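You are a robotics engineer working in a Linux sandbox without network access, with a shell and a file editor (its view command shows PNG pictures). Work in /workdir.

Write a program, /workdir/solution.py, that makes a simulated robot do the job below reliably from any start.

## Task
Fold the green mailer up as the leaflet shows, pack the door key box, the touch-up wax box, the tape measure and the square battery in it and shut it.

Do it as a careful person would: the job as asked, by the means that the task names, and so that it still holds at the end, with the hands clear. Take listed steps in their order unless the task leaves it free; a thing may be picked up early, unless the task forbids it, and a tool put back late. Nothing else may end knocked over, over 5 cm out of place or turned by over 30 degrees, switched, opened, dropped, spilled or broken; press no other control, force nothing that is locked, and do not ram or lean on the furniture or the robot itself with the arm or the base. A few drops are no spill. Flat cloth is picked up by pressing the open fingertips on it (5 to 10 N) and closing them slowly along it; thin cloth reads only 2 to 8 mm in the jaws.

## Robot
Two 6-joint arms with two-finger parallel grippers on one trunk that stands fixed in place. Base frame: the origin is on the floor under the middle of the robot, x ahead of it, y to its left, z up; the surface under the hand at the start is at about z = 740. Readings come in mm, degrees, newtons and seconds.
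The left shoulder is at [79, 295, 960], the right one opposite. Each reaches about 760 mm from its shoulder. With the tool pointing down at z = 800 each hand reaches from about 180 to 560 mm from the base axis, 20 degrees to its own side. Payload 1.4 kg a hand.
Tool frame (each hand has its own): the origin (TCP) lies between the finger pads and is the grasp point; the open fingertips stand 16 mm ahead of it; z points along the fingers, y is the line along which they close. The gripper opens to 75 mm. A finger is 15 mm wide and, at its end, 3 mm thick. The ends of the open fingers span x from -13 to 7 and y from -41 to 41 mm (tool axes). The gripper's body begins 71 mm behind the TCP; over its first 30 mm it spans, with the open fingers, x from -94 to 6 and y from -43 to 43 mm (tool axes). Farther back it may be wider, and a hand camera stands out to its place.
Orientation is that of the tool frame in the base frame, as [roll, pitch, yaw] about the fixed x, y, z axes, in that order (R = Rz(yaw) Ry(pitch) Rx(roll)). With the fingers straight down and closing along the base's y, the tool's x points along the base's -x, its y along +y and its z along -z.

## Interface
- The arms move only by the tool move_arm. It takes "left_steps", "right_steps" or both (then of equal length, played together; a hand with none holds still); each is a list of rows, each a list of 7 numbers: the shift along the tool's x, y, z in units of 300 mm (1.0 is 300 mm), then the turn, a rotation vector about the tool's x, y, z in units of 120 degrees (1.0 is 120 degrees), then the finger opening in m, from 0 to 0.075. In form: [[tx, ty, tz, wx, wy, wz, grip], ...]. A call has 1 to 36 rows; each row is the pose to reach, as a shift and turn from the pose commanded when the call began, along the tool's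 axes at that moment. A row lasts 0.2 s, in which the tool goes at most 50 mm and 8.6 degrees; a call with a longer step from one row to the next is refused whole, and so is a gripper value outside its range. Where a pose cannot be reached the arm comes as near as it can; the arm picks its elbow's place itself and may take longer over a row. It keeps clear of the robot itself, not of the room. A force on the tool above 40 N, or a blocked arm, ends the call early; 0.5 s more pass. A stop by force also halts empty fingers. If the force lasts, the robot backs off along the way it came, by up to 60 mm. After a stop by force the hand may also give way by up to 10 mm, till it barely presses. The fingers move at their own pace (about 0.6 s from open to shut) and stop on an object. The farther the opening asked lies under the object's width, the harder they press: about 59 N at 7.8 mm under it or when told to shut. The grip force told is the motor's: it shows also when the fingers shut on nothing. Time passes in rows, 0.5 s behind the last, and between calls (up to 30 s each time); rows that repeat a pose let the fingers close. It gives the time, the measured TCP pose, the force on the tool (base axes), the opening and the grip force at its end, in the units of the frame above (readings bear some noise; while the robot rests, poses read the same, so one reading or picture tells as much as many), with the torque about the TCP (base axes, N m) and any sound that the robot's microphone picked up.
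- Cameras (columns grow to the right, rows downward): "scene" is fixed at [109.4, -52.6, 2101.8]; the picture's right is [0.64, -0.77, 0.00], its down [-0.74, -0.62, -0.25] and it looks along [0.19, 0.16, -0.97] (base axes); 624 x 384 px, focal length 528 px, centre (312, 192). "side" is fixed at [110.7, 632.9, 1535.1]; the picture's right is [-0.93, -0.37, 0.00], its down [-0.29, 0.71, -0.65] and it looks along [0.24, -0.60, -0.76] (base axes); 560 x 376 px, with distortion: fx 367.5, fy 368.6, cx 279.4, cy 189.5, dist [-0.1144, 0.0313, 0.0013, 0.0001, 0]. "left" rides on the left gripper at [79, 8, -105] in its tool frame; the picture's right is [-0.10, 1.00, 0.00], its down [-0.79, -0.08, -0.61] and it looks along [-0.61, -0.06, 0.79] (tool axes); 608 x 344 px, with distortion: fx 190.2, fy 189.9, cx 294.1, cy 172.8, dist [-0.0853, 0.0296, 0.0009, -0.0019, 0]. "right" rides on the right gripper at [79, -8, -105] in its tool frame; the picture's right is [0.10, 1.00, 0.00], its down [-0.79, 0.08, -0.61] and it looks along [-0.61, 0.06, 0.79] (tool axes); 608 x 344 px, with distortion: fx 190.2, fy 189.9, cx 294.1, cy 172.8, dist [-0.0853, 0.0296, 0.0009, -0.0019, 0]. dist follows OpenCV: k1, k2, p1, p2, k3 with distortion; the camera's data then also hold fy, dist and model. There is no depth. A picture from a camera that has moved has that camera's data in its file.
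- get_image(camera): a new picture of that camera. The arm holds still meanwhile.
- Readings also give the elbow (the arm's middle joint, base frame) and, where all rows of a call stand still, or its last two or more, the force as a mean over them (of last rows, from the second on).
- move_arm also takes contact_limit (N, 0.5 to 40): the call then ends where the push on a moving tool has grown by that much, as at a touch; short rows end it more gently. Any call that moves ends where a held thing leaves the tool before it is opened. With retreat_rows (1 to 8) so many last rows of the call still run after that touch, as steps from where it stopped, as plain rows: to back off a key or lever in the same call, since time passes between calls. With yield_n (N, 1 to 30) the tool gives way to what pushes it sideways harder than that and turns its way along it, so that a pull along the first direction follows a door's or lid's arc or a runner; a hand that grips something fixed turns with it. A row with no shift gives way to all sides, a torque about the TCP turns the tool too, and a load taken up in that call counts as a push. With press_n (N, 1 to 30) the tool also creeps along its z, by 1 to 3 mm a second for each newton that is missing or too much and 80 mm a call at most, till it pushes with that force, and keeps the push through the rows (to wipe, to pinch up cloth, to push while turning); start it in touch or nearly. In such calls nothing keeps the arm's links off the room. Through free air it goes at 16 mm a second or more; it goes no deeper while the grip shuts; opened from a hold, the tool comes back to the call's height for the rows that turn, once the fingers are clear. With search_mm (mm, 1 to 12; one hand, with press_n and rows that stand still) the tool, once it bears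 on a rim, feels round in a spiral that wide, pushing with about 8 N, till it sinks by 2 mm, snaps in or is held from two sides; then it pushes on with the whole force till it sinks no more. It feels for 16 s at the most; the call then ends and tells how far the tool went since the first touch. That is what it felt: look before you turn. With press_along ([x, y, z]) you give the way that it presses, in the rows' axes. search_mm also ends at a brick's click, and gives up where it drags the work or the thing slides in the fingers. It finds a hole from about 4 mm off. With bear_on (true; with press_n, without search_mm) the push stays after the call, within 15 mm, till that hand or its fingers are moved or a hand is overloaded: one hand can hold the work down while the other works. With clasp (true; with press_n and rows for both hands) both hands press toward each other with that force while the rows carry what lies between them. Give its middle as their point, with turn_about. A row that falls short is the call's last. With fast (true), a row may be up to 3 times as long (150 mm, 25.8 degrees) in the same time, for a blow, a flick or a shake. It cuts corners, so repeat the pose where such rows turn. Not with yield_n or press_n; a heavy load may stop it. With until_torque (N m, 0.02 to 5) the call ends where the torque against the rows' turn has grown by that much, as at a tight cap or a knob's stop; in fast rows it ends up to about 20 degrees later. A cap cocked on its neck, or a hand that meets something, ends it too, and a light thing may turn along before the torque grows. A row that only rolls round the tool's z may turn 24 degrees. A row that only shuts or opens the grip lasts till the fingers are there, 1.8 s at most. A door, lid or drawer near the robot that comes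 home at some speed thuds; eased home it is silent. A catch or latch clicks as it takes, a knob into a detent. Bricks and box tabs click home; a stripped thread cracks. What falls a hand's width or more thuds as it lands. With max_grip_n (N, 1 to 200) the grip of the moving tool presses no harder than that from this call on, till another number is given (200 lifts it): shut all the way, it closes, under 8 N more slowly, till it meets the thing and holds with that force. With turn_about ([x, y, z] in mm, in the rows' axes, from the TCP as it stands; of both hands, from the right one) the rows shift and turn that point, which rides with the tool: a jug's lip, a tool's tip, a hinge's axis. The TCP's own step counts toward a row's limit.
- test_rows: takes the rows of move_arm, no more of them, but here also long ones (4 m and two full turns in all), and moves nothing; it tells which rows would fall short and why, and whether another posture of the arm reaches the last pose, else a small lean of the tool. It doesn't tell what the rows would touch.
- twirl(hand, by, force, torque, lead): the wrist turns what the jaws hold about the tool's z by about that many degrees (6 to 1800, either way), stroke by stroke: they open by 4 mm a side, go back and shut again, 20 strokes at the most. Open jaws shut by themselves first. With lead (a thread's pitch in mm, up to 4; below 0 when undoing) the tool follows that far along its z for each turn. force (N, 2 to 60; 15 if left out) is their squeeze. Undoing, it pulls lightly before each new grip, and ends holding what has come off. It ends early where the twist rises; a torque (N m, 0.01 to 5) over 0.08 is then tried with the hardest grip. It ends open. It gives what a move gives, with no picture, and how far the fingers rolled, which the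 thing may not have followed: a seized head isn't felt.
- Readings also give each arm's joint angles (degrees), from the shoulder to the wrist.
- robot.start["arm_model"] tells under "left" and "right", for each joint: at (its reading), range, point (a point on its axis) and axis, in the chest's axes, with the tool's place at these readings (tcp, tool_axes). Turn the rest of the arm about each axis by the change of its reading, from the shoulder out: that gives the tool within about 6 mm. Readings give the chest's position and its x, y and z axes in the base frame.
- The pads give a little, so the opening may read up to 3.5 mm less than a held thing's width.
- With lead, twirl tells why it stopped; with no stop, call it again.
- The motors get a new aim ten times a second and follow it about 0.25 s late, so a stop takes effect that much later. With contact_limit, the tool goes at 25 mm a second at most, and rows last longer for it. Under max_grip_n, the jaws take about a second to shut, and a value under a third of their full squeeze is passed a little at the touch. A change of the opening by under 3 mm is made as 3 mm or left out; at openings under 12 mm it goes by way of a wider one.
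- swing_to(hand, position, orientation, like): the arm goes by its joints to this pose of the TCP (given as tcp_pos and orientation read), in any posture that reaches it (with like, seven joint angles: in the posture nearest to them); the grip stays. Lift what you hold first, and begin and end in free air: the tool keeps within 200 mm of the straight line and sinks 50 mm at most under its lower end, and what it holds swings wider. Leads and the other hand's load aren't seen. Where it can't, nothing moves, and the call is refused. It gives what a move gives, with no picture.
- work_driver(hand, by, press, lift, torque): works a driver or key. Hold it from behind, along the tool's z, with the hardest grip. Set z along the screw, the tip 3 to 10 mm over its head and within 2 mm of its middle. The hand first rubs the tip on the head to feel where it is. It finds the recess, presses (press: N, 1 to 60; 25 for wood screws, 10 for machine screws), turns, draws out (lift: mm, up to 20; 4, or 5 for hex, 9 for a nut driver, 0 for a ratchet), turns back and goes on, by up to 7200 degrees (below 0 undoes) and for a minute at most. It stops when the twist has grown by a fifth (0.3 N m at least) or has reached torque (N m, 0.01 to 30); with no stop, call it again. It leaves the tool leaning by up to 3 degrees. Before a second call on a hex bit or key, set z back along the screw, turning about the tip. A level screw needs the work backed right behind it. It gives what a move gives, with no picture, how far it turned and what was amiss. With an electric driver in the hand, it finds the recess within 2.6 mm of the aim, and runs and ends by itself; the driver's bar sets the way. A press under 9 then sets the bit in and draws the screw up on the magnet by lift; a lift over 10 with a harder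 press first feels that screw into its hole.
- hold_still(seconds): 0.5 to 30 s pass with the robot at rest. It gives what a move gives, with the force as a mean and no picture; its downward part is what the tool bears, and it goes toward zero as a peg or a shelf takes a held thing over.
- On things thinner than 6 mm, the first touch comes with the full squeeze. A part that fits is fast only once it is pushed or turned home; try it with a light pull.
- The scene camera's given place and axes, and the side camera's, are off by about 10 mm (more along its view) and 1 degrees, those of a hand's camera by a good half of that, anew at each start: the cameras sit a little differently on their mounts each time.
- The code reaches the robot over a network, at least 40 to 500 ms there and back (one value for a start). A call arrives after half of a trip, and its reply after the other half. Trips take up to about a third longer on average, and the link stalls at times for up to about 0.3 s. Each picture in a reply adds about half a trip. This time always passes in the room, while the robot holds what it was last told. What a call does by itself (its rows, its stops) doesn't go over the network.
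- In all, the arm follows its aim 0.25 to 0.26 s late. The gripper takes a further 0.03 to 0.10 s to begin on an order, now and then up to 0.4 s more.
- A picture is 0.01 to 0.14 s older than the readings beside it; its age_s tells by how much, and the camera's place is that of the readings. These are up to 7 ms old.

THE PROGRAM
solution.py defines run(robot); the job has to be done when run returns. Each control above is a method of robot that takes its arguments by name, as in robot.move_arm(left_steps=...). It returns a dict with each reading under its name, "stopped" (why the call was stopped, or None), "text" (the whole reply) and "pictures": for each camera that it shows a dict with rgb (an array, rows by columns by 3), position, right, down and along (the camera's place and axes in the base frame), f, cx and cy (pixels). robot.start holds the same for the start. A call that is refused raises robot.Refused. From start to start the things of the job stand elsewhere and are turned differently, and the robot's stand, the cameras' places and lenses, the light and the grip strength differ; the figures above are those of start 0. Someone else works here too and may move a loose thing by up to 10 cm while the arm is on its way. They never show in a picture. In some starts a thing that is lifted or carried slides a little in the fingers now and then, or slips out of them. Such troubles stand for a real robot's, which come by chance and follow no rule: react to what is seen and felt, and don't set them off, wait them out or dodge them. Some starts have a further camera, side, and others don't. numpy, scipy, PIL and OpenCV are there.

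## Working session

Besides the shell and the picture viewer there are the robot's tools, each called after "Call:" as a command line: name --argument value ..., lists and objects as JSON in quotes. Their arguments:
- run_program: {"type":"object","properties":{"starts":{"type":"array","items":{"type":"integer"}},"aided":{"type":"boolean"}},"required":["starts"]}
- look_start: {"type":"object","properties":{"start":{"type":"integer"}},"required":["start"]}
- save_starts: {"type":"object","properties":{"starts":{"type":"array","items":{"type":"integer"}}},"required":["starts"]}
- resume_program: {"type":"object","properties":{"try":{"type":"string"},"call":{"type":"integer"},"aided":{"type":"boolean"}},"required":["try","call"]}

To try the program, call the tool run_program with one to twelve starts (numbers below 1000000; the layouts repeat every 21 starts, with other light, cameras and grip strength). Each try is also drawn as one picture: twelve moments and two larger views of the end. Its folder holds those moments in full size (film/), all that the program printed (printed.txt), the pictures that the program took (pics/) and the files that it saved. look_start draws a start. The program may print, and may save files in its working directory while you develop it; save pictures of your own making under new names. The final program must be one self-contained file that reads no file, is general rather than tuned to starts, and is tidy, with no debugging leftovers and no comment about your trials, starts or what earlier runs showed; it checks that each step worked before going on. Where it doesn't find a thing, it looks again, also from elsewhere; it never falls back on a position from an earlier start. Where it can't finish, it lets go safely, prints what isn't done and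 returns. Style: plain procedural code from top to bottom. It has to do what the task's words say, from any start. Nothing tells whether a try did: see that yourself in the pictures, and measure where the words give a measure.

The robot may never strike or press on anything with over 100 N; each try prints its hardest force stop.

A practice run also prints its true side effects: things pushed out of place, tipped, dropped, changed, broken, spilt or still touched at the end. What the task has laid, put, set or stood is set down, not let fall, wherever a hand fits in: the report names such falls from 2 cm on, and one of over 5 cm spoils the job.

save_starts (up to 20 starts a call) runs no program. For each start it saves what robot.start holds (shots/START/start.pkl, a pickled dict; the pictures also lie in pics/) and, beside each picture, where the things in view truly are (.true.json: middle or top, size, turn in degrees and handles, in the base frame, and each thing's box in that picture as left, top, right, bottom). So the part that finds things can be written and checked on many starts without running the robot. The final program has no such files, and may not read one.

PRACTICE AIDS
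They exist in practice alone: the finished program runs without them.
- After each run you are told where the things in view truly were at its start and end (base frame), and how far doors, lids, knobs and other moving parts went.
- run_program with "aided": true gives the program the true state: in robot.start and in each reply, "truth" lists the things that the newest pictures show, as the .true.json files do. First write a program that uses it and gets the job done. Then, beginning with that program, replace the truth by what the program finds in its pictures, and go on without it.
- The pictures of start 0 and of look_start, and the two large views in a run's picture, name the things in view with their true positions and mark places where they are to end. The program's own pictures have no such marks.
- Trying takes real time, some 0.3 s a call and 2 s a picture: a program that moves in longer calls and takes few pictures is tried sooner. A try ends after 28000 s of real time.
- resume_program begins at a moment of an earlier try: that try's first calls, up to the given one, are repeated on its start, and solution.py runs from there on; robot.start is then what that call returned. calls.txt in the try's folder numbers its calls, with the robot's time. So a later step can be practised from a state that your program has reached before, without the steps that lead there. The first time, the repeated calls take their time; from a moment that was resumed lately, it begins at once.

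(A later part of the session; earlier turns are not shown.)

```bash
cd /workdir; cat src/d_fold.py
```

```text
# ---------------------------------------------------------------- poses

WORK = np.array([395.0, 0.0, -90.0])  # where the mailer is finished, with its lid away from the robot


def pose(point, z, x, jaw=(0, 0, 0), box=None):
    """The hand's pose with its tips at this point of the box frame; jaw leads from their middle to the tip that is meant."""
    R = aim(z, x)
    tip = TIP + np.sign(R[:, 1] @ jaw) * np.linalg.norm(jaw) * Y
    return (on_table(S['place']) if box is None else box) @ frame(R, point - R @ tip)


def in_box(*vector):
    return rot(Z, S['place'][2]) @ vector


# ---------------------------------------------------------------- laying the blank crosswise

def drag_blank(goal, limit):
    """Slide the flat blank toward the goal under one fingertip of each hand, by 50 degrees at most and not beyond x = limit."""
    start, turn = on_table(S['place']), wrapped(goal[2] - S['place'][2])
    boxes = []
    for share in np.linspace(0, 50 / max(abs(turn), 50), 7):
        R = rot(Z, S['place'][2] + share * turn)
        box = frame(R, (1 - share) * apply(start, MIDDLE) + share * apply(on_table(goal), MIDDLE) - R @ MIDDLE)
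        boxes.append(shifted(box, X * min(0, limit - apply(box, RIM_POINT)[:, 0].max())) if share else box)
    spots = np.array([(u, v, CARD) for u in range(-190, 191, 10) for v in range(-90, 251, 10)
                      if abs(u) < 60 or (abs(v) < 35 and not 70 < abs(u) < 100) or (abs(u) < 115 and 70 < abs(v) < 90)])
    tracks = np.stack([apply(box, spots) for box in boxes], 1)
    paths, pulls = {}, {}
    for hand in HANDS:
        liked = [np.clip(limit - 220, 350, 400), tracks[:, :, 1].mean() + 110 * side_of(hand)]
        track = tracks[np.argmin((((tracks[:, :, :2] - liked) * [1, 1.3]) ** 2).sum(2).max(1))]
        ways = [way / max(1.5, np.linalg.norm(way)) for way in np.diff(track, axis=0, prepend=track[:1])]
        paths[hand] = [upright(hand, point, 15) for point in track]
        pulls[hand] = [pressing(hand, shifted(T, 7 * way), 4 * way - 8 * Z) for T, way in zip(paths[hand], ways)]
    drive({hand: by_joints(hand, shifted(paths[hand][0], 90 * Z)) for hand in HANDS}, dict.fromkeys(HANDS, 0), 42, 7.5)
    drive({hand: [shifted(paths[hand][0], 22 * Z)] for hand in HANDS})
    expect_in_place()
    drive({hand: [paths[hand][0], pulls[hand][0]] for hand in HANDS}, step=6)
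    drive(pulls, step=8, rest=1)
    drive({hand: [pressing(hand, paths[hand][-1], -6 * Z), shifted(paths[hand][-1], 15 * Z)] for hand in HANDS}, step=7)
    drive({hand: [shifted(paths[hand][-1], 90 * Z)] for hand in HANDS})
    S['place'] = np.r_[boxes[-1][:2, 3], S['place'][2] + np.clip(turn, -50, 50)]


# ---------------------------------------------------------------- the front and back walls

def across(v, z, lean, jaw=0.0, beyond=20, box=None):
    """A pose over the blank lying crosswise, a little beyond its middle, with the fingers pointing toward the lid by lean."""
    near = -np.sign(cos(S['place'][2]))
    return pose([-near * beyond, v, z], [0, sin(lean), -cos(lean)], near * X, jaw * Y, box)


def on_front(angle, radius=34, raised=0, skew=0):
    """The hand gripping the front wall at this angle, with the base raised about the back crease; askew it can turn farther."""
    box = on_table(S['place']) @ panel_frames({'base': raised})['base']
    T = across(-54 - radius * cos(angle), CARD / 2 + radius * sin(angle), 90 - angle, box=box)
    return T @ frame(rot(Y, -skew), TIP - rot(Y, -skew) @ TIP)


def behind(end, radius, angle, lean):
    """The shut fingers against the outside of the front wall (end -1) or of the back wall (end 1)."""
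    return across(end * (54 + radius * cos(angle) + 4 * sin(angle)), CARD / 2 + radius * sin(angle) - 4 * cos(angle), -end * lean)


def lift_front_edge(hand):
    """Pinch the front wall between its edge and the base and roll the hand, so that the edge stays raised."""
    travel(hand, across(-42, 70, 2.5, 37.5, 28), grip=75)
    move(hand, across(-42, 25, 2.5, 37.5, 28))
    expect_in_place()
    move(hand, across(-42, -38, 2.5, 37.5, 28), step=6, rest=1)
    move(hand, grip=0, max_grip_n=12, rest=3)
    jaw = width(hand) / 2
    expect(jaw > 22, "the fingers missed the front wall's edge")
    move(hand, across(-42, -38, -22, jaw, 28), turn=3, rest=15)
    move(hand, across(-42, -10, -22, jaw, 28), step=8)
    move(hand, grip=75, rest=1)
    move(hand, across(-42, 30, -22, 37.5, 28), step=10, max_grip_n=200)
    S['folds']['front'] += 7


def slide_mailer(hand, goal):
    """Slide the mailer in the hand to this place, turning it before moving it away from the robot."""
    start, held = S['place'], inv(on_table(S['place'])) @ S['goal'][hand]
    way = np.r_[goal[:2] - start[:2], wrapped(goal[2] - start[2])]
    places = [start + way * [share ** 2, share, share] for share in np.linspace(0, 1, 7)]
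    move(hand, *[shifted(on_table(place) @ held, 2 * Z) for place in places], step=12, turn=3.5, rest=1)
    S['place'] = goal.copy()


def crease_long_walls(hand, goal):
    """Take the front wall by its raised edge, bend the back crease by lifting the base, then bend the front crease."""
    back, wall, tipped = other(hand), S['folds']['front'], S['folds']['base']
    if wall + 3 * tipped < 30:
        way = [across(-150, 40, 60, -17), across(-126, 4, 60, -17), across(-88, 4, 60, -17)]
    else:
        way = [on_front(wall, radius, tipped) for radius in (110, 80, 34)]
    drive({hand: by_joints(hand, shifted(way[0], 30 * Z), way[0]), back: by_joints(back, across(130, 100, -30))}, {hand: 34, back: 0}, 42, 7.5)
    expect_in_place()
    move(hand, *way[1:], step=6, rest=1)
    move(hand, on_front(max(30 - tipped, wall), raised=tipped), grip=0, rest=3)
    expect(width(hand) > 1.2, 'the fingers did not get under the front wall')
    slide_mailer(hand, goal)
    drive({hand: [on_front(30)], back: [across(100, 60, -30), across(85, 25, -30)]})
    move(back, across(85, 1, -30), pressing(back, across(85, 0, -30), -14 * Z), step=5)
    move(hand, *[on_front(30 - a / 4, raised=a) for a in range(10, 71, 10)], rest=2)
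    move(back, across(85, 1, -30), across(85, 15, -30), step=8)
    drive({hand: [on_front(30 - a / 4, raised=a) for a in (60, 45, 30, 15, 0)],
           back: [across(100, 50, -30), across(130, 100, -30), across(220, 200, -30)]})
    move(hand, grip=16, rest=1)
    move(hand, on_front(36, skew=30))
    move(hand, grip=0, rest=3)
    move(hand, *[on_front(a, skew=30) for a in range(42, 139, 12)], rest=15)
    move(hand, *[on_front(a, skew=30) for a in range(126, 77, -12)])
    move(hand, grip=30, rest=1)
    move(hand, on_front(78, 90, skew=30))
    S['folds'].update(base=0, front=72, back=30)


def fingertip(hand):
    return apply(inv(on_table(S['place'])) @ where(hand), TIP)


def bend_over(hand, end, course):
    """Push a long wall over with the shut fingers. The course gives its angle, their lean and their push inward and downward."""
    path = [pressing(hand, behind(end, 46, angle, lean), in_box(0, -end * inward, -down)) for angle, lean, inward, down in course]
    move(hand, *path, step=6, rest=3)
    _, v, z = fingertip(hand)
    expect(z > 14 and -52 < end * v - 54 < -14, 'the fingers slid off the wall')
    return path


def overfold_long_walls(hand):
    """Press both long walls far over and hold them there, so that they spring back to upright."""
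    back = other(hand)
    drive({hand: by_joints(hand, across(-125, 130, 12)), back: by_joints(back, across(60, 170, -25))}, dict.fromkeys(HANDS, 0), 42, 7.5)
    expect_in_place()
    move(back, across(36, 110, -25), across(24, 18 + 0.6 * S['folds']['base'], -25))
    move(back, across(24, 1, -25), pressing(back, across(24, 0, -25), -14 * Z), step=5)
    move(hand, across(-125, 30, 12), across(-90, 34, 12))
    front = bend_over(hand, -1, ((75, 14, 2, 0), (92, 20, 3.5, 0), (115, 35, 4.2, 2.5), (138, 60, 3, 6)))
    held = fingertip(hand)
    move(back, across(24, 1, -25), across(24, 20, -25), step=8)
    S['place'] = S['place'] + in_box(0, fingertip(hand)[1] - held[1], 0)
    move(back, across(80, 120, -25), across(220, 190, -28), across(278, 120, -34), across(275, 55, -42), across(245, 35, -52), across(205, 35, -60))
    move(back, *[behind(1, *p) for p in ((150, 28, 60), (150, 45, 60), (145, 62, 60), (100, 70, 60), (65, 75, 60), (48, 82, 55))], step=12)
    rear = bend_over(back, 1, ((90, 50, 3, 0.5), (115, 40, 4.3, 3.5), (140, 25, 3, 7.5), (147, 20, 3, 10)))
    S['reply'] = S['robot'].hold_still(seconds=25)
    move(back, *rear[::-1], behind(1, 45, 70, 55), across(130, 60, -55), step=10)
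    move(hand, *front[::-1], across(-125, 60, 12), step=10)
    drive({hand: [across(-140, 150, 20)], back: [across(210, 120, -45)]})
    S['folds'].update(base=0, front=82, back=82)


# ---------------------------------------------------------------- holding the mailer by its front wall

def over_front(hand, u, z, lean, wall, out=0):
    """The hand astride the front wall, which stands at the angle wall, with its camera and its lean toward its own side."""
    s = -side_of(hand)
    box = on_table(S['place']) @ frame(rot(X, 90 - wall), -54 * Y)
    return pose([s * u, -out, z], [-s * sin(lean), 0, -cos(lean)], s * X, box=box)


def holding(hand, wall):
    return over_front(hand, 44, 38, 36, wall)


def turn_mailer(hand):
    wall = S['folds']['front']
    travel(other(hand), upright(other(hand), [350, -365 * side_of(hand), 900], 0))
    travel(hand, across(100, 250, -25), across(0, 245, -25), across(-45, 170, -12, beyond=-10), grip=60)
    move(hand, over_front(hand, 30, 80, 15, wall, 5))
    expect_in_place()
    move(hand, over_front(hand, 30, 34, 15, wall, 5), step=10)
    move(hand, over_front(hand, 30, 34, 15, wall), grip=0, rest=3)
    expect(width(hand) > 1.2, 'the fingers missed the front wall')
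    slide_mailer(hand, WORK)
    move(hand, grip=50, rest=1)
    move(hand, over_front(hand, 30, 100, 15, wall))


def take_front(hand, wall):
    """Grip the front wall, set it to this angle and press the mailer down with it."""
    now = S['folds']['front']
    wide = over_front(hand, 44, 38, 36, now, 4)
    travel(hand, shifted(wide, in_box(-side_of(hand) * 90, -25, 80)), grip=54)
    move(hand, shifted(wide, 45 * Z))
    expect_in_place()
    move(hand, wide, step=10)
    move(hand, holding(hand, now), grip=0, rest=3)
    expect(width(hand) > 1.2, 'the fingers missed the front wall')
    S['holder'] = hand
    slide_mailer(hand, WORK)
    move(hand, pressing(hand, holding(hand, wall), -10 * Z), step=6)
    S['folds']['front'] = wall


def release_front():
    hand, S['holder'] = S['holder'], None
    loose = holding(hand, S['folds']['front'])
    move(hand, loose, step=8)
    move(hand, grip=44, rest=1)
    move(hand, shifted(loose, 45 * Z), shifted(loose, in_box(-side_of(hand) * 90, -25, 80)))


# ---------------------------------------------------------------- ears and wings

# The flap's angle, the hand's lean outward and toward the robot, its twist and the fingertips' height.
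EAR_COURSE = {'back': np.array([(-35, 44, 12, 24, 23), (10, 44, 8, 24, 23), (45, 43, 10, 20, 27), (90, 38, 20, 10, 30),
                                (125, 32, 28, 10, 28), (160, 28, 32, 10, 27)]),
              'front': np.array([(-35, 30, 10, 20, 24), (0, 30, 10, 20, 24), (45, 30, 5, 20, 27), (90, 30, 0, 15, 27),
                                 (125, 25, -5, 15, 27), (148, 25, -10, 15, 27)])}
WING_COURSE = np.array([(0, 55, -10, 0, 108), (45, 50, 2, 0, 108), (90, 42, 20, 10, 108), (125, 38, 30, 10, 108), (175, 34, 38, 10, 108)])


def on_flap(hand, u, v, course, angle):
    s = -side_of(hand)
    _, out, near, twist, z = between(course, angle)
    return pose([s * u, v, z], [-s * sin(out) / cos(out), sin(near) / cos(near), -1], [-s * cos(twist), -sin(twist), 0])


def fold_ear(hand, wall):
    """Push the ear of the front or back wall round with the shut fingers, far enough to stay turned in."""
    s, end = -side_of(hand), 1 if wall == 'back' else -1
    angles = np.arange(-35, 161, 15)
    path = [on_flap(hand, 85 + 36 * cos(a) + 6 * sin(a), end * (58 - 36 * sin(a) + 6 * cos(a)), EAR_COURSE[wall], a) for a in angles]
    pushes = [pressing(hand, T, in_box(-s * sin(a), -end * cos(a), 0) * np.clip(a / 10, 0, 2.5)) for T, a in zip(path, angles)]
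    travel(hand, shifted(path[0], in_box(s * 70, 0, 50)), grip=0)
    move(hand, shifted(path[0], in_box(s * 28, end * 16, 8)), shifted(path[0], in_box(s * 4, end * 16, 0)), path[0])
    move(hand, *pushes, step=6, turn=3.5, rest=12)
    move(hand, *path[:-7:-1], shifted(path[-7], in_box(s * 70, 0, 20)), step=15)
    S['folds'][f'{hand} {wall} ear'] = 90


def fold_wing(hand):
    s = -side_of(hand)
    angles = np.linspace(0, 152 if S['folds'][hand + ' wing'] < 30 else 168, 12)
    radii = np.interp(angles, [0, 45, 100, 150], [38, 31, 31, 36])
    path = [on_flap(hand, 77 + r * cos(a) + 3 * sin(a), 54 - 6 * cos(a) - r * sin(a), WING_COURSE, a) for a, r in zip(angles, radii)]
    pushes = [pressing(hand, T, 4.5 * in_box(-s * sin(a), -cos(a), 0)) for T, a in zip(path, angles)]
    travel(hand, shifted(path[0], in_box(s * 75, -30, 30)), grip=0)
    move(hand, shifted(path[0], in_box(s * 50, 30, 10)), shifted(path[0], in_box(0, 30, 0)))
    move(hand, *pushes, step=5, turn=3, rest=12)
    move(hand, *path[:3:-1], shifted(path[4], in_box(s * 70, -10, 20)), step=15)
    S['folds'][hand + ' wing'] = 90


# ---------------------------------------------------------------- the side walls

# The angle of the outer wall and of the roll over it, the hand's lean outward and toward the robot, and its opening.
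ROLL = ((65, 45, 60, 10, 40), (80, 60, 58, 15, 66), (90, 80, 52, 20, 72), (92, 100, 42, 25, 64), (92, 120, 30, 25, 54),
        (92, 140, 18, 25, 42), (92, 160, 8, 25, 28), (91, 170, 4, 25, 19), (90, 180, -2, 25, 12))


def from_side(hand, u, v, z, lean, near=0, jaw=0.0):
    """A pose at the mailer's end on the hand's own side; with jaw, the point is the inner fingertip."""
    s = -side_of(hand)
    R = rot(Y, s * lean) @ rot(X, near)
    return pose([s * u, v, z], R @ -Z, R @ -Y, R @ X * -s * jaw)


def right_back_wall(hand):
    """Push the back wall upright from behind."""
    way = [from_side(hand, 200, -5, 50, 58), from_side(hand, 190, 84, 35, 70, 14), from_side(hand, 75, 86, 35, 70, 12)]
    move(hand, *way, grip=0)
    move(hand, pressing(hand, from_side(hand, 75, 55, 42, 68, 2), in_box(0, -7, -4)), step=6, rest=10)
    move(hand, way[2], step=10)
    move(hand, *way[1::-1])


def get_under_flap(hand):
    """Lift the mailer a little and slide the shut fingers under its side flap."""
    holder = other(hand)
    low = holding(holder, 88)
    drive({holder: [low, shifted(low, 32 * Z)], hand: [from_side(hand, 240, -28, 60, 50), from_side(hand, 240, -28, 25, 50)]}, {hand: 0}, 15)
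    move(hand, from_side(hand, 230, -28, 6, 50), from_side(hand, 196, -28, 6, 56), step=10)
    drive({holder: [shifted(low, 28 * Z), low, pressing(holder, low, -12 * Z)],
           hand: [from_side(hand, 190, -25, 30, 60), from_side(hand, 175, -20, 40, 60), from_side(hand, 160, -15, 46, 60)]}, step=8)


def crease_wall_top(hand):
    """Raise the side flap and press it level over the ears."""
    s = -side_of(hand)
    course = ((143, 64, 64, 1, 0), (119, 78, 68, 2, 0), (92, 83, 72, 3, 0), (78, 81, 76, 5, 2), (69, 73, 80, 4, 5), (66, 64, 82, 2, 8), (66, 60, 82, 2, 10))
    move(hand, *[pressing(hand, from_side(hand, u, -5, z, lean, 10), in_box(-s * inward, 0, -down)) for u, z, lean, inward, down in course], step=5, rest=18)
    move(hand, *[from_side(hand, u, -5, z, lean, 10) for u, z, lean in ((68, 72, 80), (85, 85, 74), (120, 80, 66), (150, 60, 60))], step=10)


def roll_side_wall(hand):
    """Roll the inner wall down into the mailer with one fingertip while the other finger backs the outer wall."""
    move(hand, from_side(hand, 160, -10, 60, 60, 5), step=15)
    for outer, roll, lean, near, opening in ROLL:
        inner = panel_frames({'right outer': outer, 'right top': roll / 2, 'right inner': roll / 2})['right inner']
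        u, _, z = apply(inner, [193, 0, -2 * cos(roll / 2)])
        move(hand, from_side(hand, u, -10, z, lean, near, opening / 2), grip=opening, step=6, turn=3)


def seat_side_wall(hand):
    """Pinch the double wall and tip it inward till both its tabs have clicked."""
    for z, start, down in ((36, 6, 8), (50, 12, 16), (52, 14, 20), (48, 18, 20), (54, 10, 20), (50, 18, 24), (52, 4, 24)):
        if S['clicks'] >= 2:
            break
        move(hand, from_side(hand, 85, -5, z, start, 25), grip=18, step=5, rest=1)
        move(hand, grip=0, rest=3)
        for lean in (-10, -20):
            move(hand, pressing(hand, from_side(hand, 85, -5, z, lean, 25), -down * Z), step=4, turn=3, rest=1)
        move(hand, from_side(hand, 85, -5, z, -8, 25), grip=20, step=5, turn=4)
    move(hand, grip=24, rest=1)
    move(hand, from_side(hand, 85, -5, 60, 0, 25), from_side(hand, 100, -15, 100, 10, 25), grip=30)
    S['folds'].update({hand + ' outer': 90, hand + ' top': 90, hand + ' inner': 90, 'back': 88})


def press_side_wall(hand):
    """Lay the shut fingers across the double wall and press it fully down."""
    low = from_side(hand, 70, -5, 59, 74, 10)
    move(hand, from_side(hand, 100, -10, 100, 50, 15), shifted(low, 22 * Z), grip=0, turn=7)
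    move(hand, low, pressing(hand, low, -16 * Z), step=6, rest=3)
    move(hand, shifted(low, 22 * Z), from_side(hand, 170, -20, 110, 55, 10), step=15)


# ---------------------------------------------------------------- the lid

# The angles of the lid and the tuck flap, the fingertip's distance from the flap's crease, the hand's lean toward the robot,
# its opening, and its push toward and round the lid's crease.
TUCKING = ((0, 60, 33, 8, 60, 2, 0.5), (1, 76, 32, 6, 58, 5, 0.5), (3, 92, 33, 3, 52, 6, 0.5))
CLOSING = ((4, 100, 34, 0, 39, 6, 0), (5, 112, 35, 0, 33, 5, 0), (6, 120, 35, 0, 28, 4, 0.5), (20, 120, 35, 8, 28, 3, 2),
           (35, 120, 35, 18, 28, 2.5, 2), (50, 120, 35, 29, 28, 1.5, 2), (62, 120, 35, 37, 28, 1, 2), (71, 120, 35, 43, 28, 0.5, 2))


def lid_frame(panel, lid, tuck=0):
    return panel_frames({'back': 90, 'lid': lid, 'tuck': tuck})[panel]


def holding_tuck(hand, lid, tuck, out=0):
    along = np.array([side_of(hand) * cos(25), -sin(25), 0])
    return pose([-side_of(hand) * 44, 246, CARD / 2] - out * along, along, -Y, box=on_table(S['place']) @ lid_frame('tuck', lid, tuck))


def crease_tuck(hand):
    start = max(0, S['folds']['tuck'])
    travel(hand, holding_tuck(hand, 0, start, 60), grip=50)
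    move(hand, holding_tuck(hand, 0, start), step=12)
    move(hand, grip=0, rest=3)
    expect(width(hand) > 1.2, 'the fingers missed the tuck flap')
    path = [holding_tuck(hand, -a / 5, a) for a in range(10, 101, 5)]
    move(hand, *path[int(start / 5):], turn=4, rest=15)
    move(hand, *path[:7:-1], holding_tuck(hand, 0, 52), turn=5)
    move(hand, grip=24, rest=1)
    move(hand, holding_tuck(hand, 0, 52, 70))
    S['folds']['tuck'] = 50


def astride_lid(hand, point, near, jaw):
    s = -side_of(hand)
    R = rot(X, near) @ rot(Y, s * 30)
    return pose(point + s * 5 * X, R @ -Z, R @ X * s, R @ Y * jaw)


def on_tuck(hand, lid, tuck, radius, near, opening, inward=0, closing=0):
    """The front fingertip on the tuck flap, pushing toward the lid's crease and round it."""
    point = apply(lid_frame('tuck', lid, tuck), [0, 216.5 + radius, -1])
    radial = unit([0, 54, 58] - point)
    return pressing(hand, astride_lid(hand, point, near, -opening / 2), in_box(*inward * radial + closing * np.cross(radial, X)))


def on_lid(hand, lid, near, opening, force=0):
    """The rear fingertip on the lid."""
    point = apply(lid_frame('lid', lid), [0, 185, -1])
    return pressing(hand, astride_lid(hand, point, near, opening / 2), force * in_box(0, -cos(lid), -sin(lid)))


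def press_tuck(hand):
    """Put the open fingers astride the lid's top and press the tuck flap level with the front one."""
    def above(height):
        lid, tuck = S['folds']['lid'], np.clip(S['folds']['tuck'] + 8, 45, 60)
        return shifted(on_tuck(hand, lid, tuck, 30, 8 + 0.58 * lid, 60), height * in_box(0, -sin(lid), cos(lid)))

    travel(hand, shifted(above(40), in_box(-side_of(hand) * 150, -30, 0)), grip=60)
    move(hand, above(36), max_grip_n=9, rest=1)
    expect(glance('lid', 'tuck'), 'the mailer is not to be made out')
    ajar = S['folds']['lid']
    move(hand, above(32), above(14), step=8)
    for lid, tuck, radius, near, opening, *push in TUCKING:
        move(hand, on_tuck(hand, ajar + lid, tuck, radius, near + 0.58 * ajar, opening, *push), grip=opening, step=6, turn=3)
    expect(not glance('lid', 'tuck') or S['folds']['tuck'] > 70, 'the finger missed the tuck flap')
    return ajar


def shut_lid(hand):
    """Pinch the tuck flap against the lid, lead it in behind the front wall and press the lid home."""
    ajar = press_tuck(hand)
    for lid, tuck, radius, near, opening, *push in CLOSING:
        ahead = ajar if lid < 10 else max(0, ajar + 6 - lid)
        move(hand, on_tuck(hand, lid + ahead, tuck, radius, near + 0.58 * ahead, opening, *push), grip=opening, step=6, turn=3)
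    for lid, near, opening, force in ((72, 25, 42, 3), (74, 10, 56, 4), (80, 0, 66, 6), (90, 0, 66, 10)):
        move(hand, on_lid(hand, lid, near, opening, force), grip=opening, step=5, turn=3)
    move(hand, rest=15, max_grip_n=200)
    move(hand, on_lid(hand, 90, 0, 66), shifted(on_lid(hand, 90, 0, 66), 60 * Z), step=8)
    S['folds'].update(lid=91, tuck=89)
```

```bash
cd /workdir; cat src/e_pack.py src/f_run.py
```

```text
# ---------------------------------------------------------------- moving the things

# Each thing's place in the mailer (u, v), the turn of the jaws on it, how far before its middle it is gripped,
# and the hand's lean toward the robot and tilt toward the right.
PACKING = {'door key box': (-48, 4, 0, 0, 29, 12), 'touch-up wax box': (-4, 4, 0, 0, 29, 0),
           'tape measure': (46, 20, 0, 7, 34, -12), 'square battery': (44, -22, 90, -3, 22, -12)}


def corners_of(name, place):
    return apply(on_table(place), np.array([(a, b, 1) for a in (-1, 0, 1) for b in (-1, 0, 1)]) * [*np.divide(SIZE[name], 2), THICK / 2])


def hold_on(turn, lean, before=0, tilt=0):
    """The hand's pose in a thing's frame, with its lowest fingertip just over the table."""
    R = rot(Z, turn) @ rot(X, tilt) @ rot(Y, -lean) @ np.diag([-1.0, 1, -1])
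    lowest = min((R @ ([x, y, 16] - TIP))[2] for x in (-3, 7) for y in (-28, 28))
    return frame(R, rot(Z, turn) @ (-before * X) + (2.5 - lowest) * Z - R @ TIP)


def span_of(name, turn):
    """The thing's width between jaws that are turned by this much on it."""
    return min(side / max(abs(share), 0.1) + 15 * np.sqrt(1 - share ** 2) for side, share in zip(SIZE[name], (sin(turn), cos(turn))))


def lifted(T, by):
    """The pose so much higher, and drawn out from under the edge of the robot's plate."""
    return shifted(T, by * Z + np.clip(215 - apply(T, TIP)[0], 0, by) * X)


def room_at(hand, name, T, opening):
    """How freely the hand gets to this pose at a thing: the least of its joints' leeway and its gaps to all that is near."""
    room = min(leeway(hand, T), leeway(hand, lifted(T, 45)))
    if room < 0:
        return room
    centres, radii = (part[len(BALLS) - 21:] for part in bulk(hand, T, opening))
    x, y, z = np.moveaxis([centres + (lifted(T, by) - T)[:3, 3] for by in (0, 26, 60)], -1, 0)
    plate = np.hypot(np.maximum(x - 171, 0), np.maximum(np.maximum(z - 864, 779 - z), 0)) - radii
    leaflet = max(555, apply(T, TIP)[0] + 45) + 0.5 * (z - TABLE) - x - radii
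    wall = y - radii - min(WALL, apply(T, TIP)[1] - 60)
    near = np.vstack([corners_of(thing, place) for thing, place in S['things'].items() if thing != name]
                     + [folded(on_table(S['place']), S['folds'], RIM_POINT)])
    near = np.vstack([near[near[:, 2] > TABLE + 6], np.zeros(3)])
    return min(room, plate.min(), leaflet.min(), wall.min(), (np.linalg.norm(centres[:, None] - near, axis=2) - radii[:, None]).min())


def packing_grasp(name, place):
    """The room, the hand, the jaws' turn and the hold of the best grasp that can take the thing from here into the mailer."""
    _, _, first, before, lean, _ = PACKING[name]
    hand = HANDS[int(place[1] < 0)]
    grasps = [(turn, hold_on(turn, lean, before)) for turn in range(first, 360, 90 if len(set(SIZE[name])) == 1 else 180)]
    return max(((room_at(hand, name, on_table(place) @ hold, span_of(name, turn) + 24), hand, turn, hold) for turn, hold in grasps),
               key=lambda grasp: grasp[0])


def any_grasp(name, place):
    """The same for a grasp that only has to get the thing away from here; a square, level and central one is liked best."""
    grasps = []
    for off_middle in (0, -0.2, 0.2):
        for hand, square, skew, lean, tilt in product(HANDS, range(0, 360, 90), (0, -15, 15, -30, 30), (24, 12, 33, 0, -18, -35), (0, -12, 12)):
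            span, hold = span_of(name, square + skew), hold_on(square + skew, lean, off_middle * SIZE[name][square // 90 % 2], tilt)
            if span < 56:
                room = room_at(hand, name, on_table(place) @ hold, span + 24)
                oddness = abs(skew) / 6 + abs(tilt) / 3 + 15 * abs(off_middle) + abs(lean - 20) / 40 + 4 * (side_of(hand) * place[1] < 0)
                grasps.append((min(room, 14) - oddness - 50 * (room < 2), room, hand, square + skew, hold))
        best = max(grasps, key=lambda grasp: grasp[0])[1:]
        if best[0] > 6:
            break
    return best


def expect_held(hand, name):
    expect(width(hand) > min(SIZE[name]) - 6, f'the {name} slipped out of the fingers')


def pick_up(name, plan):
    """Look at the thing from just above it and grip it as the plan says. Gives the hand and its hold."""
    for _ in range(3):
        place = S['things'][name]
        room, hand, turn, hold = plan(name, place)
        expect(room > 1, f'the {name} is out of reach')
        stand_back(other(hand))
        move(hand, *by_joints(hand, lifted(on_table(place) @ hold, 60)), grip=75, step=42, turn=7.5, rest=1)
        clearness, found = spot_thing(posed(photo(hand)), name, 4 if name in HUE else 2, place)
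        if clearness < 0.6:  # glare can hide it from close by: go on only if it has been found here anew
            found, doubted, S['doubted'] = place.copy(), S['doubted'], place[:2]
            expect(np.linalg.norm(place[:2] - doubted) < 10, f'the {name} is no longer where it was')
        period = 90 if len(set(SIZE[name])) == 1 else 180
        found[2] = place[2] + (found[2] - place[2] + period / 2) % period - period / 2
        S['things'][name] = found
        if np.linalg.norm(found - place) < 15:
            break
    T, span = on_table(found) @ hold, span_of(name, turn)
    move(hand, lifted(T, 26), grip=min(75, span + 24), step=15)
    move(hand, T, step=6, rest=1)
    move(hand, grip=0, max_grip_n=25, rest=3)
    expect(min(SIZE[name]) - 6 < width(hand) < span + 9, f'the fingers missed the {name}')
    S['carrying'] = hand
    move(hand, lifted(T, 28), step=10)
    expect_held(hand, name)
    return hand, hold


def carry(hand, T):
    """Take the thing in the hand to this pose without letting it sink on the way."""
    path = by_joints(hand, T)
    heights = np.linspace(apply(S['goal'][hand], TIP)[2], apply(T, TIP)[2], len(path) + 1)[1:]
    move(hand, *[shifted(P, (height - apply(P, TIP)[2]) * Z) for P, height in zip(path, heights)], step=30, turn=6)


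def put_down(hand, name, T, gap):
    """Set the thing down with the hand at this pose, open the jaws by the gap and lift the hand off."""
    move(hand, shifted(T, 20 * Z), step=12)
    move(hand, T, step=5, rest=1)
    expect_held(hand, name)
    S['carrying'] = None
    move(hand, grip=min(75, width(hand) + gap), rest=2)
    move(hand, shifted(T, 25 * Z), step=8, max_grip_n=200)
    move(hand, shifted(T, 80 * Z))


def is_aside(name):
    place = S['things'][name]
    return np.abs(corners_of(name, place)[:, 1]).min() > 303


def put_aside(name):
    """Put the thing down clear of the work, turned so that it can be taken from there into the mailer."""
    hand, hold = pick_up(name, any_grasp)

    def liking(place):
        others = [np.linalg.norm(place[:2] - p[:2]) - 85 for thing, p in S['things'].items() if thing != name]
        clear = np.abs(corners_of(name, place)[:, 1]).min() - 308
        room = min(room_at(hand, name, on_table(place) @ hold, width(hand) + 14), packing_grasp(name, place)[0], clear, *others)
        return min(room, 18) - abs(place[0] - S['things'][name][0]) / 100

    place = max((np.array([x, 348 * side_of(hand), yaw], float) for x in range(350, 511, 20) for yaw in range(0, 360, 30)), key=liking)
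    carry(hand, shifted(on_table(place) @ hold, 28 * Z))
    put_down(hand, name, on_table(place) @ hold, 14)


def is_near(goal, distance, turn):
    return np.linalg.norm(S['place'][:2] - goal[:2]) < distance and abs(wrapped(S['place'][2] - goal[2])) < turn


def place_in_box(name):
    return apply(inv(on_table(S['place'])), [*S['things'][name][:2], TABLE])[:2]


def is_packed(name):
    return np.all(np.abs(place_in_box(name)) < [70, 44])


def pack(name):
    """Lift the thing over the side wall and set it on the mailer's floor, or on what has come to lie in its place."""
    u, v, _, before, lean, tilt = PACKING[name]
    hand, _ = pick_up(name, packing_grasp)
    taken = any(np.all(np.abs(spot - [u, v]) < 22) for spot in S['packed'])
    floor = CARD + THICK * taken + 0.4 * abs(tilt) * width(hand) / 44

    def holding_at(u, v, z):
        return on_table(S['place']) @ frame(rot(Z, 90) @ rot(X, tilt), [u, v, z]) @ hold_on(0, lean, before)

    out, near = -side_of(hand), min(v, -6)
    carry(hand, holding_at(280 * out, near, 30))
    expect_held(hand, name)
    survey()
    expect(is_near(WORK, 60, 15), 'the mailer has been moved')
    move(hand, holding_at(170 * out, near, 30), holding_at(160 * out, near, 72), holding_at(u, near, 72), holding_at(u, v, floor + 55), step=20)
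    put_down(hand, name, holding_at(u, v, floor), 8)
    move(hand, holding_at(170 * out, near, 115))


# ---------------------------------------------------------------- the job

def let_go():
    """Set down what is carried, open the fingers and draw both hands back the way they point."""
    if S['carrying'] and width(S['carrying']) > 15:
        T = where(S['carrying'])
        with suppress(RuntimeError):
            move(S['carrying'], shifted(T, (TABLE + 8 - apply(T, TIP)[2]) * Z), step=5, contact_limit=10)
    S['holder'] = S['carrying'] = None
    for hand in HANDS:
        T = where(hand)
        if apply(T, TIP)[2] < TABLE + 200:
            way = [shifted(T, 10 * Z - 30 * T[:3, 2]), shifted(T, 50 * Z - 80 * T[:3, 2])]
            with suppress(RuntimeError):
                move(hand, T, grip=min(75, width(hand) + 16 * (width(hand) > 1)), rest=3, max_grip_n=200)
                move(hand, *[shifted(P, Y * max(0, min(0, wall_gap(hand, T)) - wall_gap(hand, P))) for P in way], step=10)


def attempt(what, step, done, changed=(), things=(), tries=3):
    """Do the step till the pictures show it done; changed names the folds and things those things that it may move."""
    for _ in range(tries):
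        if done():
            break
        before = dict(S['folds'])
        try:
            step()
        except RuntimeError as trouble:
            print(f'Trouble with {what}: {trouble}.')
            S['folds'] = before
            let_go()
        survey(*changed)
        if things:
            find_things(*things)
    expect(done(), f'{what} failed')


def hold(hand, wall=88):
    """Have this hand, or none, hold the mailer by its front wall."""
    if S['holder'] not in (None, hand):
        release_front()
        survey()
    if S['holder'] != hand:
        take_front(hand, wall)
        survey()


def leave_at_work():
    """Let the mailer stand free at the working place."""
    if not is_near(WORK, 30, 8):
        hold('right', 90)
    hold(None)


def front_hand():
    """The hand on the front wall's side of the blank when it lies crosswise."""
    return HANDS[int(cos(S['place'][2]) > 0)]


def measure_up():
    for _ in range(3):
        try:
            calibrate()
            break
        except RuntimeError as trouble:
            print(f'Trouble with measuring the mailer: {trouble}.')
    expect('scene' in S, 'measuring the mailer failed')
    survey()


def clear_table():
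    find_things(*SIZE)
    for name in sorted(SIZE, key=lambda name: -abs(S['things'][name][1])):
        attempt(f'putting the {name} aside', lambda: put_aside(name), lambda: is_aside(name), things=[name], tries=4)


def raise_long_walls():
    hand, walls = front_hand(), ['base', 'back', 'front']
    limit = max(580, apply(on_table(S['place']), RIM_POINT)[:, 0].max())
    goal = np.array([379, 45 * side_of(hand), 90 + 90 * side_of(hand)], float)  # just between the robot and the leaflet

    def standing(front, back):
        return S['folds']['front'] > front and S['folds']['back'] > back

    attempt('laying the mailer crosswise', lambda: drag_blank(goal, limit), lambda: is_near(goal, 30, 11), tries=7)
    attempt("lifting the front wall's edge", lambda: lift_front_edge(hand), lambda: S['folds']['front'] > 11, ['front'], tries=5)
    attempt('creasing the front and back walls', lambda: crease_long_walls(hand, goal), lambda: standing(40, 18), walls)
    attempt('raising the front and back walls', lambda: overfold_long_walls(hand), lambda: standing(55, 68), walls, tries=4)
    attempt('turning the mailer', lambda: turn_mailer(other(hand)), lambda: is_near(WORK, 70, 20), ['back', 'front'])


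def turn_ears_in(hand):
    def open_ears():
        return [wall for wall in ('back', 'front') if S['folds'][f'{hand} {wall} ear'] < 55]

    def fold():
        hold(other(hand), 83)
        for wall in open_ears():
            fold_ear(hand, wall)

    attempt(f'turning the {hand} ears in', fold, lambda: not open_ears(), ['back', f'{hand} back ear', f'{hand} front ear'])


def close_side(hand):
    def standing():
        return S['folds'][hand + ' outer'] > 80 and S['folds'][hand + ' top'] + S['folds'][hand + ' inner'] > 160

    def roll():
        leaning = S['folds'][other(hand) + ' outer'] < 45
        S['clicks'] = 0
        travel(hand, from_side(hand, 200, -5, 110, 50), grip=0)
        if leaning:
            right_back_wall(hand)
        if S['folds'][hand + ' outer'] < 30:
            get_under_flap(hand)
        crease_wall_top(hand)
        if leaning:
            right_back_wall(hand)
        roll_side_wall(hand)

    def fold():
        hold(other(hand))
        if standing():
            travel(hand, from_side(hand, 100, -15, 100, 10, 25), grip=30)
            move(hand, from_side(hand, 85, -5, 60, 0, 25))
        else:
            roll()
        seat_side_wall(hand)
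        if S['clicks'] >= 2:
            press_side_wall(hand)

    S['clicks'], parts = 0, [hand + ' outer', hand + ' top', hand + ' inner']
    attempt(f'closing the {hand} side wall', fold, lambda: standing() and S['clicks'] >= 2, ['back', *parts])
    S['folds'].update(dict.fromkeys(['front', 'back', hand + ' front ear', hand + ' back ear', *parts], 90))


def pack_things():
    def fetch():
        leave_at_work()
        (pack if packing_grasp(name, S['things'][name])[0] > 4 else put_aside)(name)

    hold(None)
    find_things(*SIZE)
    for name in PACKING:
        attempt(f'packing the {name}', fetch, lambda: is_packed(name), things=[name], tries=5)
        S['packed'].append(place_in_box(name))
        del S['things'][name]


def close_lid():
    def tuck():
        hold('right', 90)
        crease_tuck('left')

    def wing():
        hold(other(hand), 90)
        fold_wing(hand)

    def shut():
        leave_at_work()
        shut_lid('right')

    wings = [hand + ' wing' for hand in HANDS]
    for least in (78, 60):  # the second round mends what a look with both hands finds amiss
        attempt('folding the tuck flap', tuck, lambda: S['folds']['tuck'] > least / 2, ['lid', 'tuck'])
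        for hand in HANDS:
            attempt(f'folding the {hand} wing', wing, lambda: S['folds'][hand + ' wing'] > least, ['lid', hand + ' wing'])
        if S['holder']:
            release_front()
            survey('lid', 'tuck', *wings)
    attempt('shutting the lid', shut, lambda: S['folds']['lid'] > 81, ['lid', 'tuck', *wings])
    expect(min(S['folds'][name] for name in wings) > 25, 'a wing has stayed outside')


def run(robot):
    S.clear()
    S.update(robot=robot, reply=robot.start, error=dict.fromkeys(HANDS, np.zeros(len(ERROR_SIGMA))), mount={}, astray=set(),
             folds=dict.fromkeys(FOLDS, 0.0), things={}, doubted=0, packed=[], holder=None, carrying=None, clicks=0)
    S['command'], S['goal'] = ({hand: reading(hand) for hand in HANDS} for _ in range(2))
    S['grip'] = {hand: min(75.0, width(hand)) for hand in HANDS}
    try:
        measure_up()
        clear_table()
        raise_long_walls()
        for hand in HANDS:
            turn_ears_in(hand)
        for hand in HANDS[::-1]:
            close_side(hand)
        pack_things()
        close_lid()
        print('The mailer is folded, packed and shut.')
    except (RuntimeError, robot.Refused) as trouble:
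        print(f'Not done: {trouble}. The mailer is not packed and shut.')
        try:
            let_go()
            stand_back(*HANDS)
        except (RuntimeError, robot.Refused) as trouble:
            print(f'The hands are not clear: {trouble}.')
```

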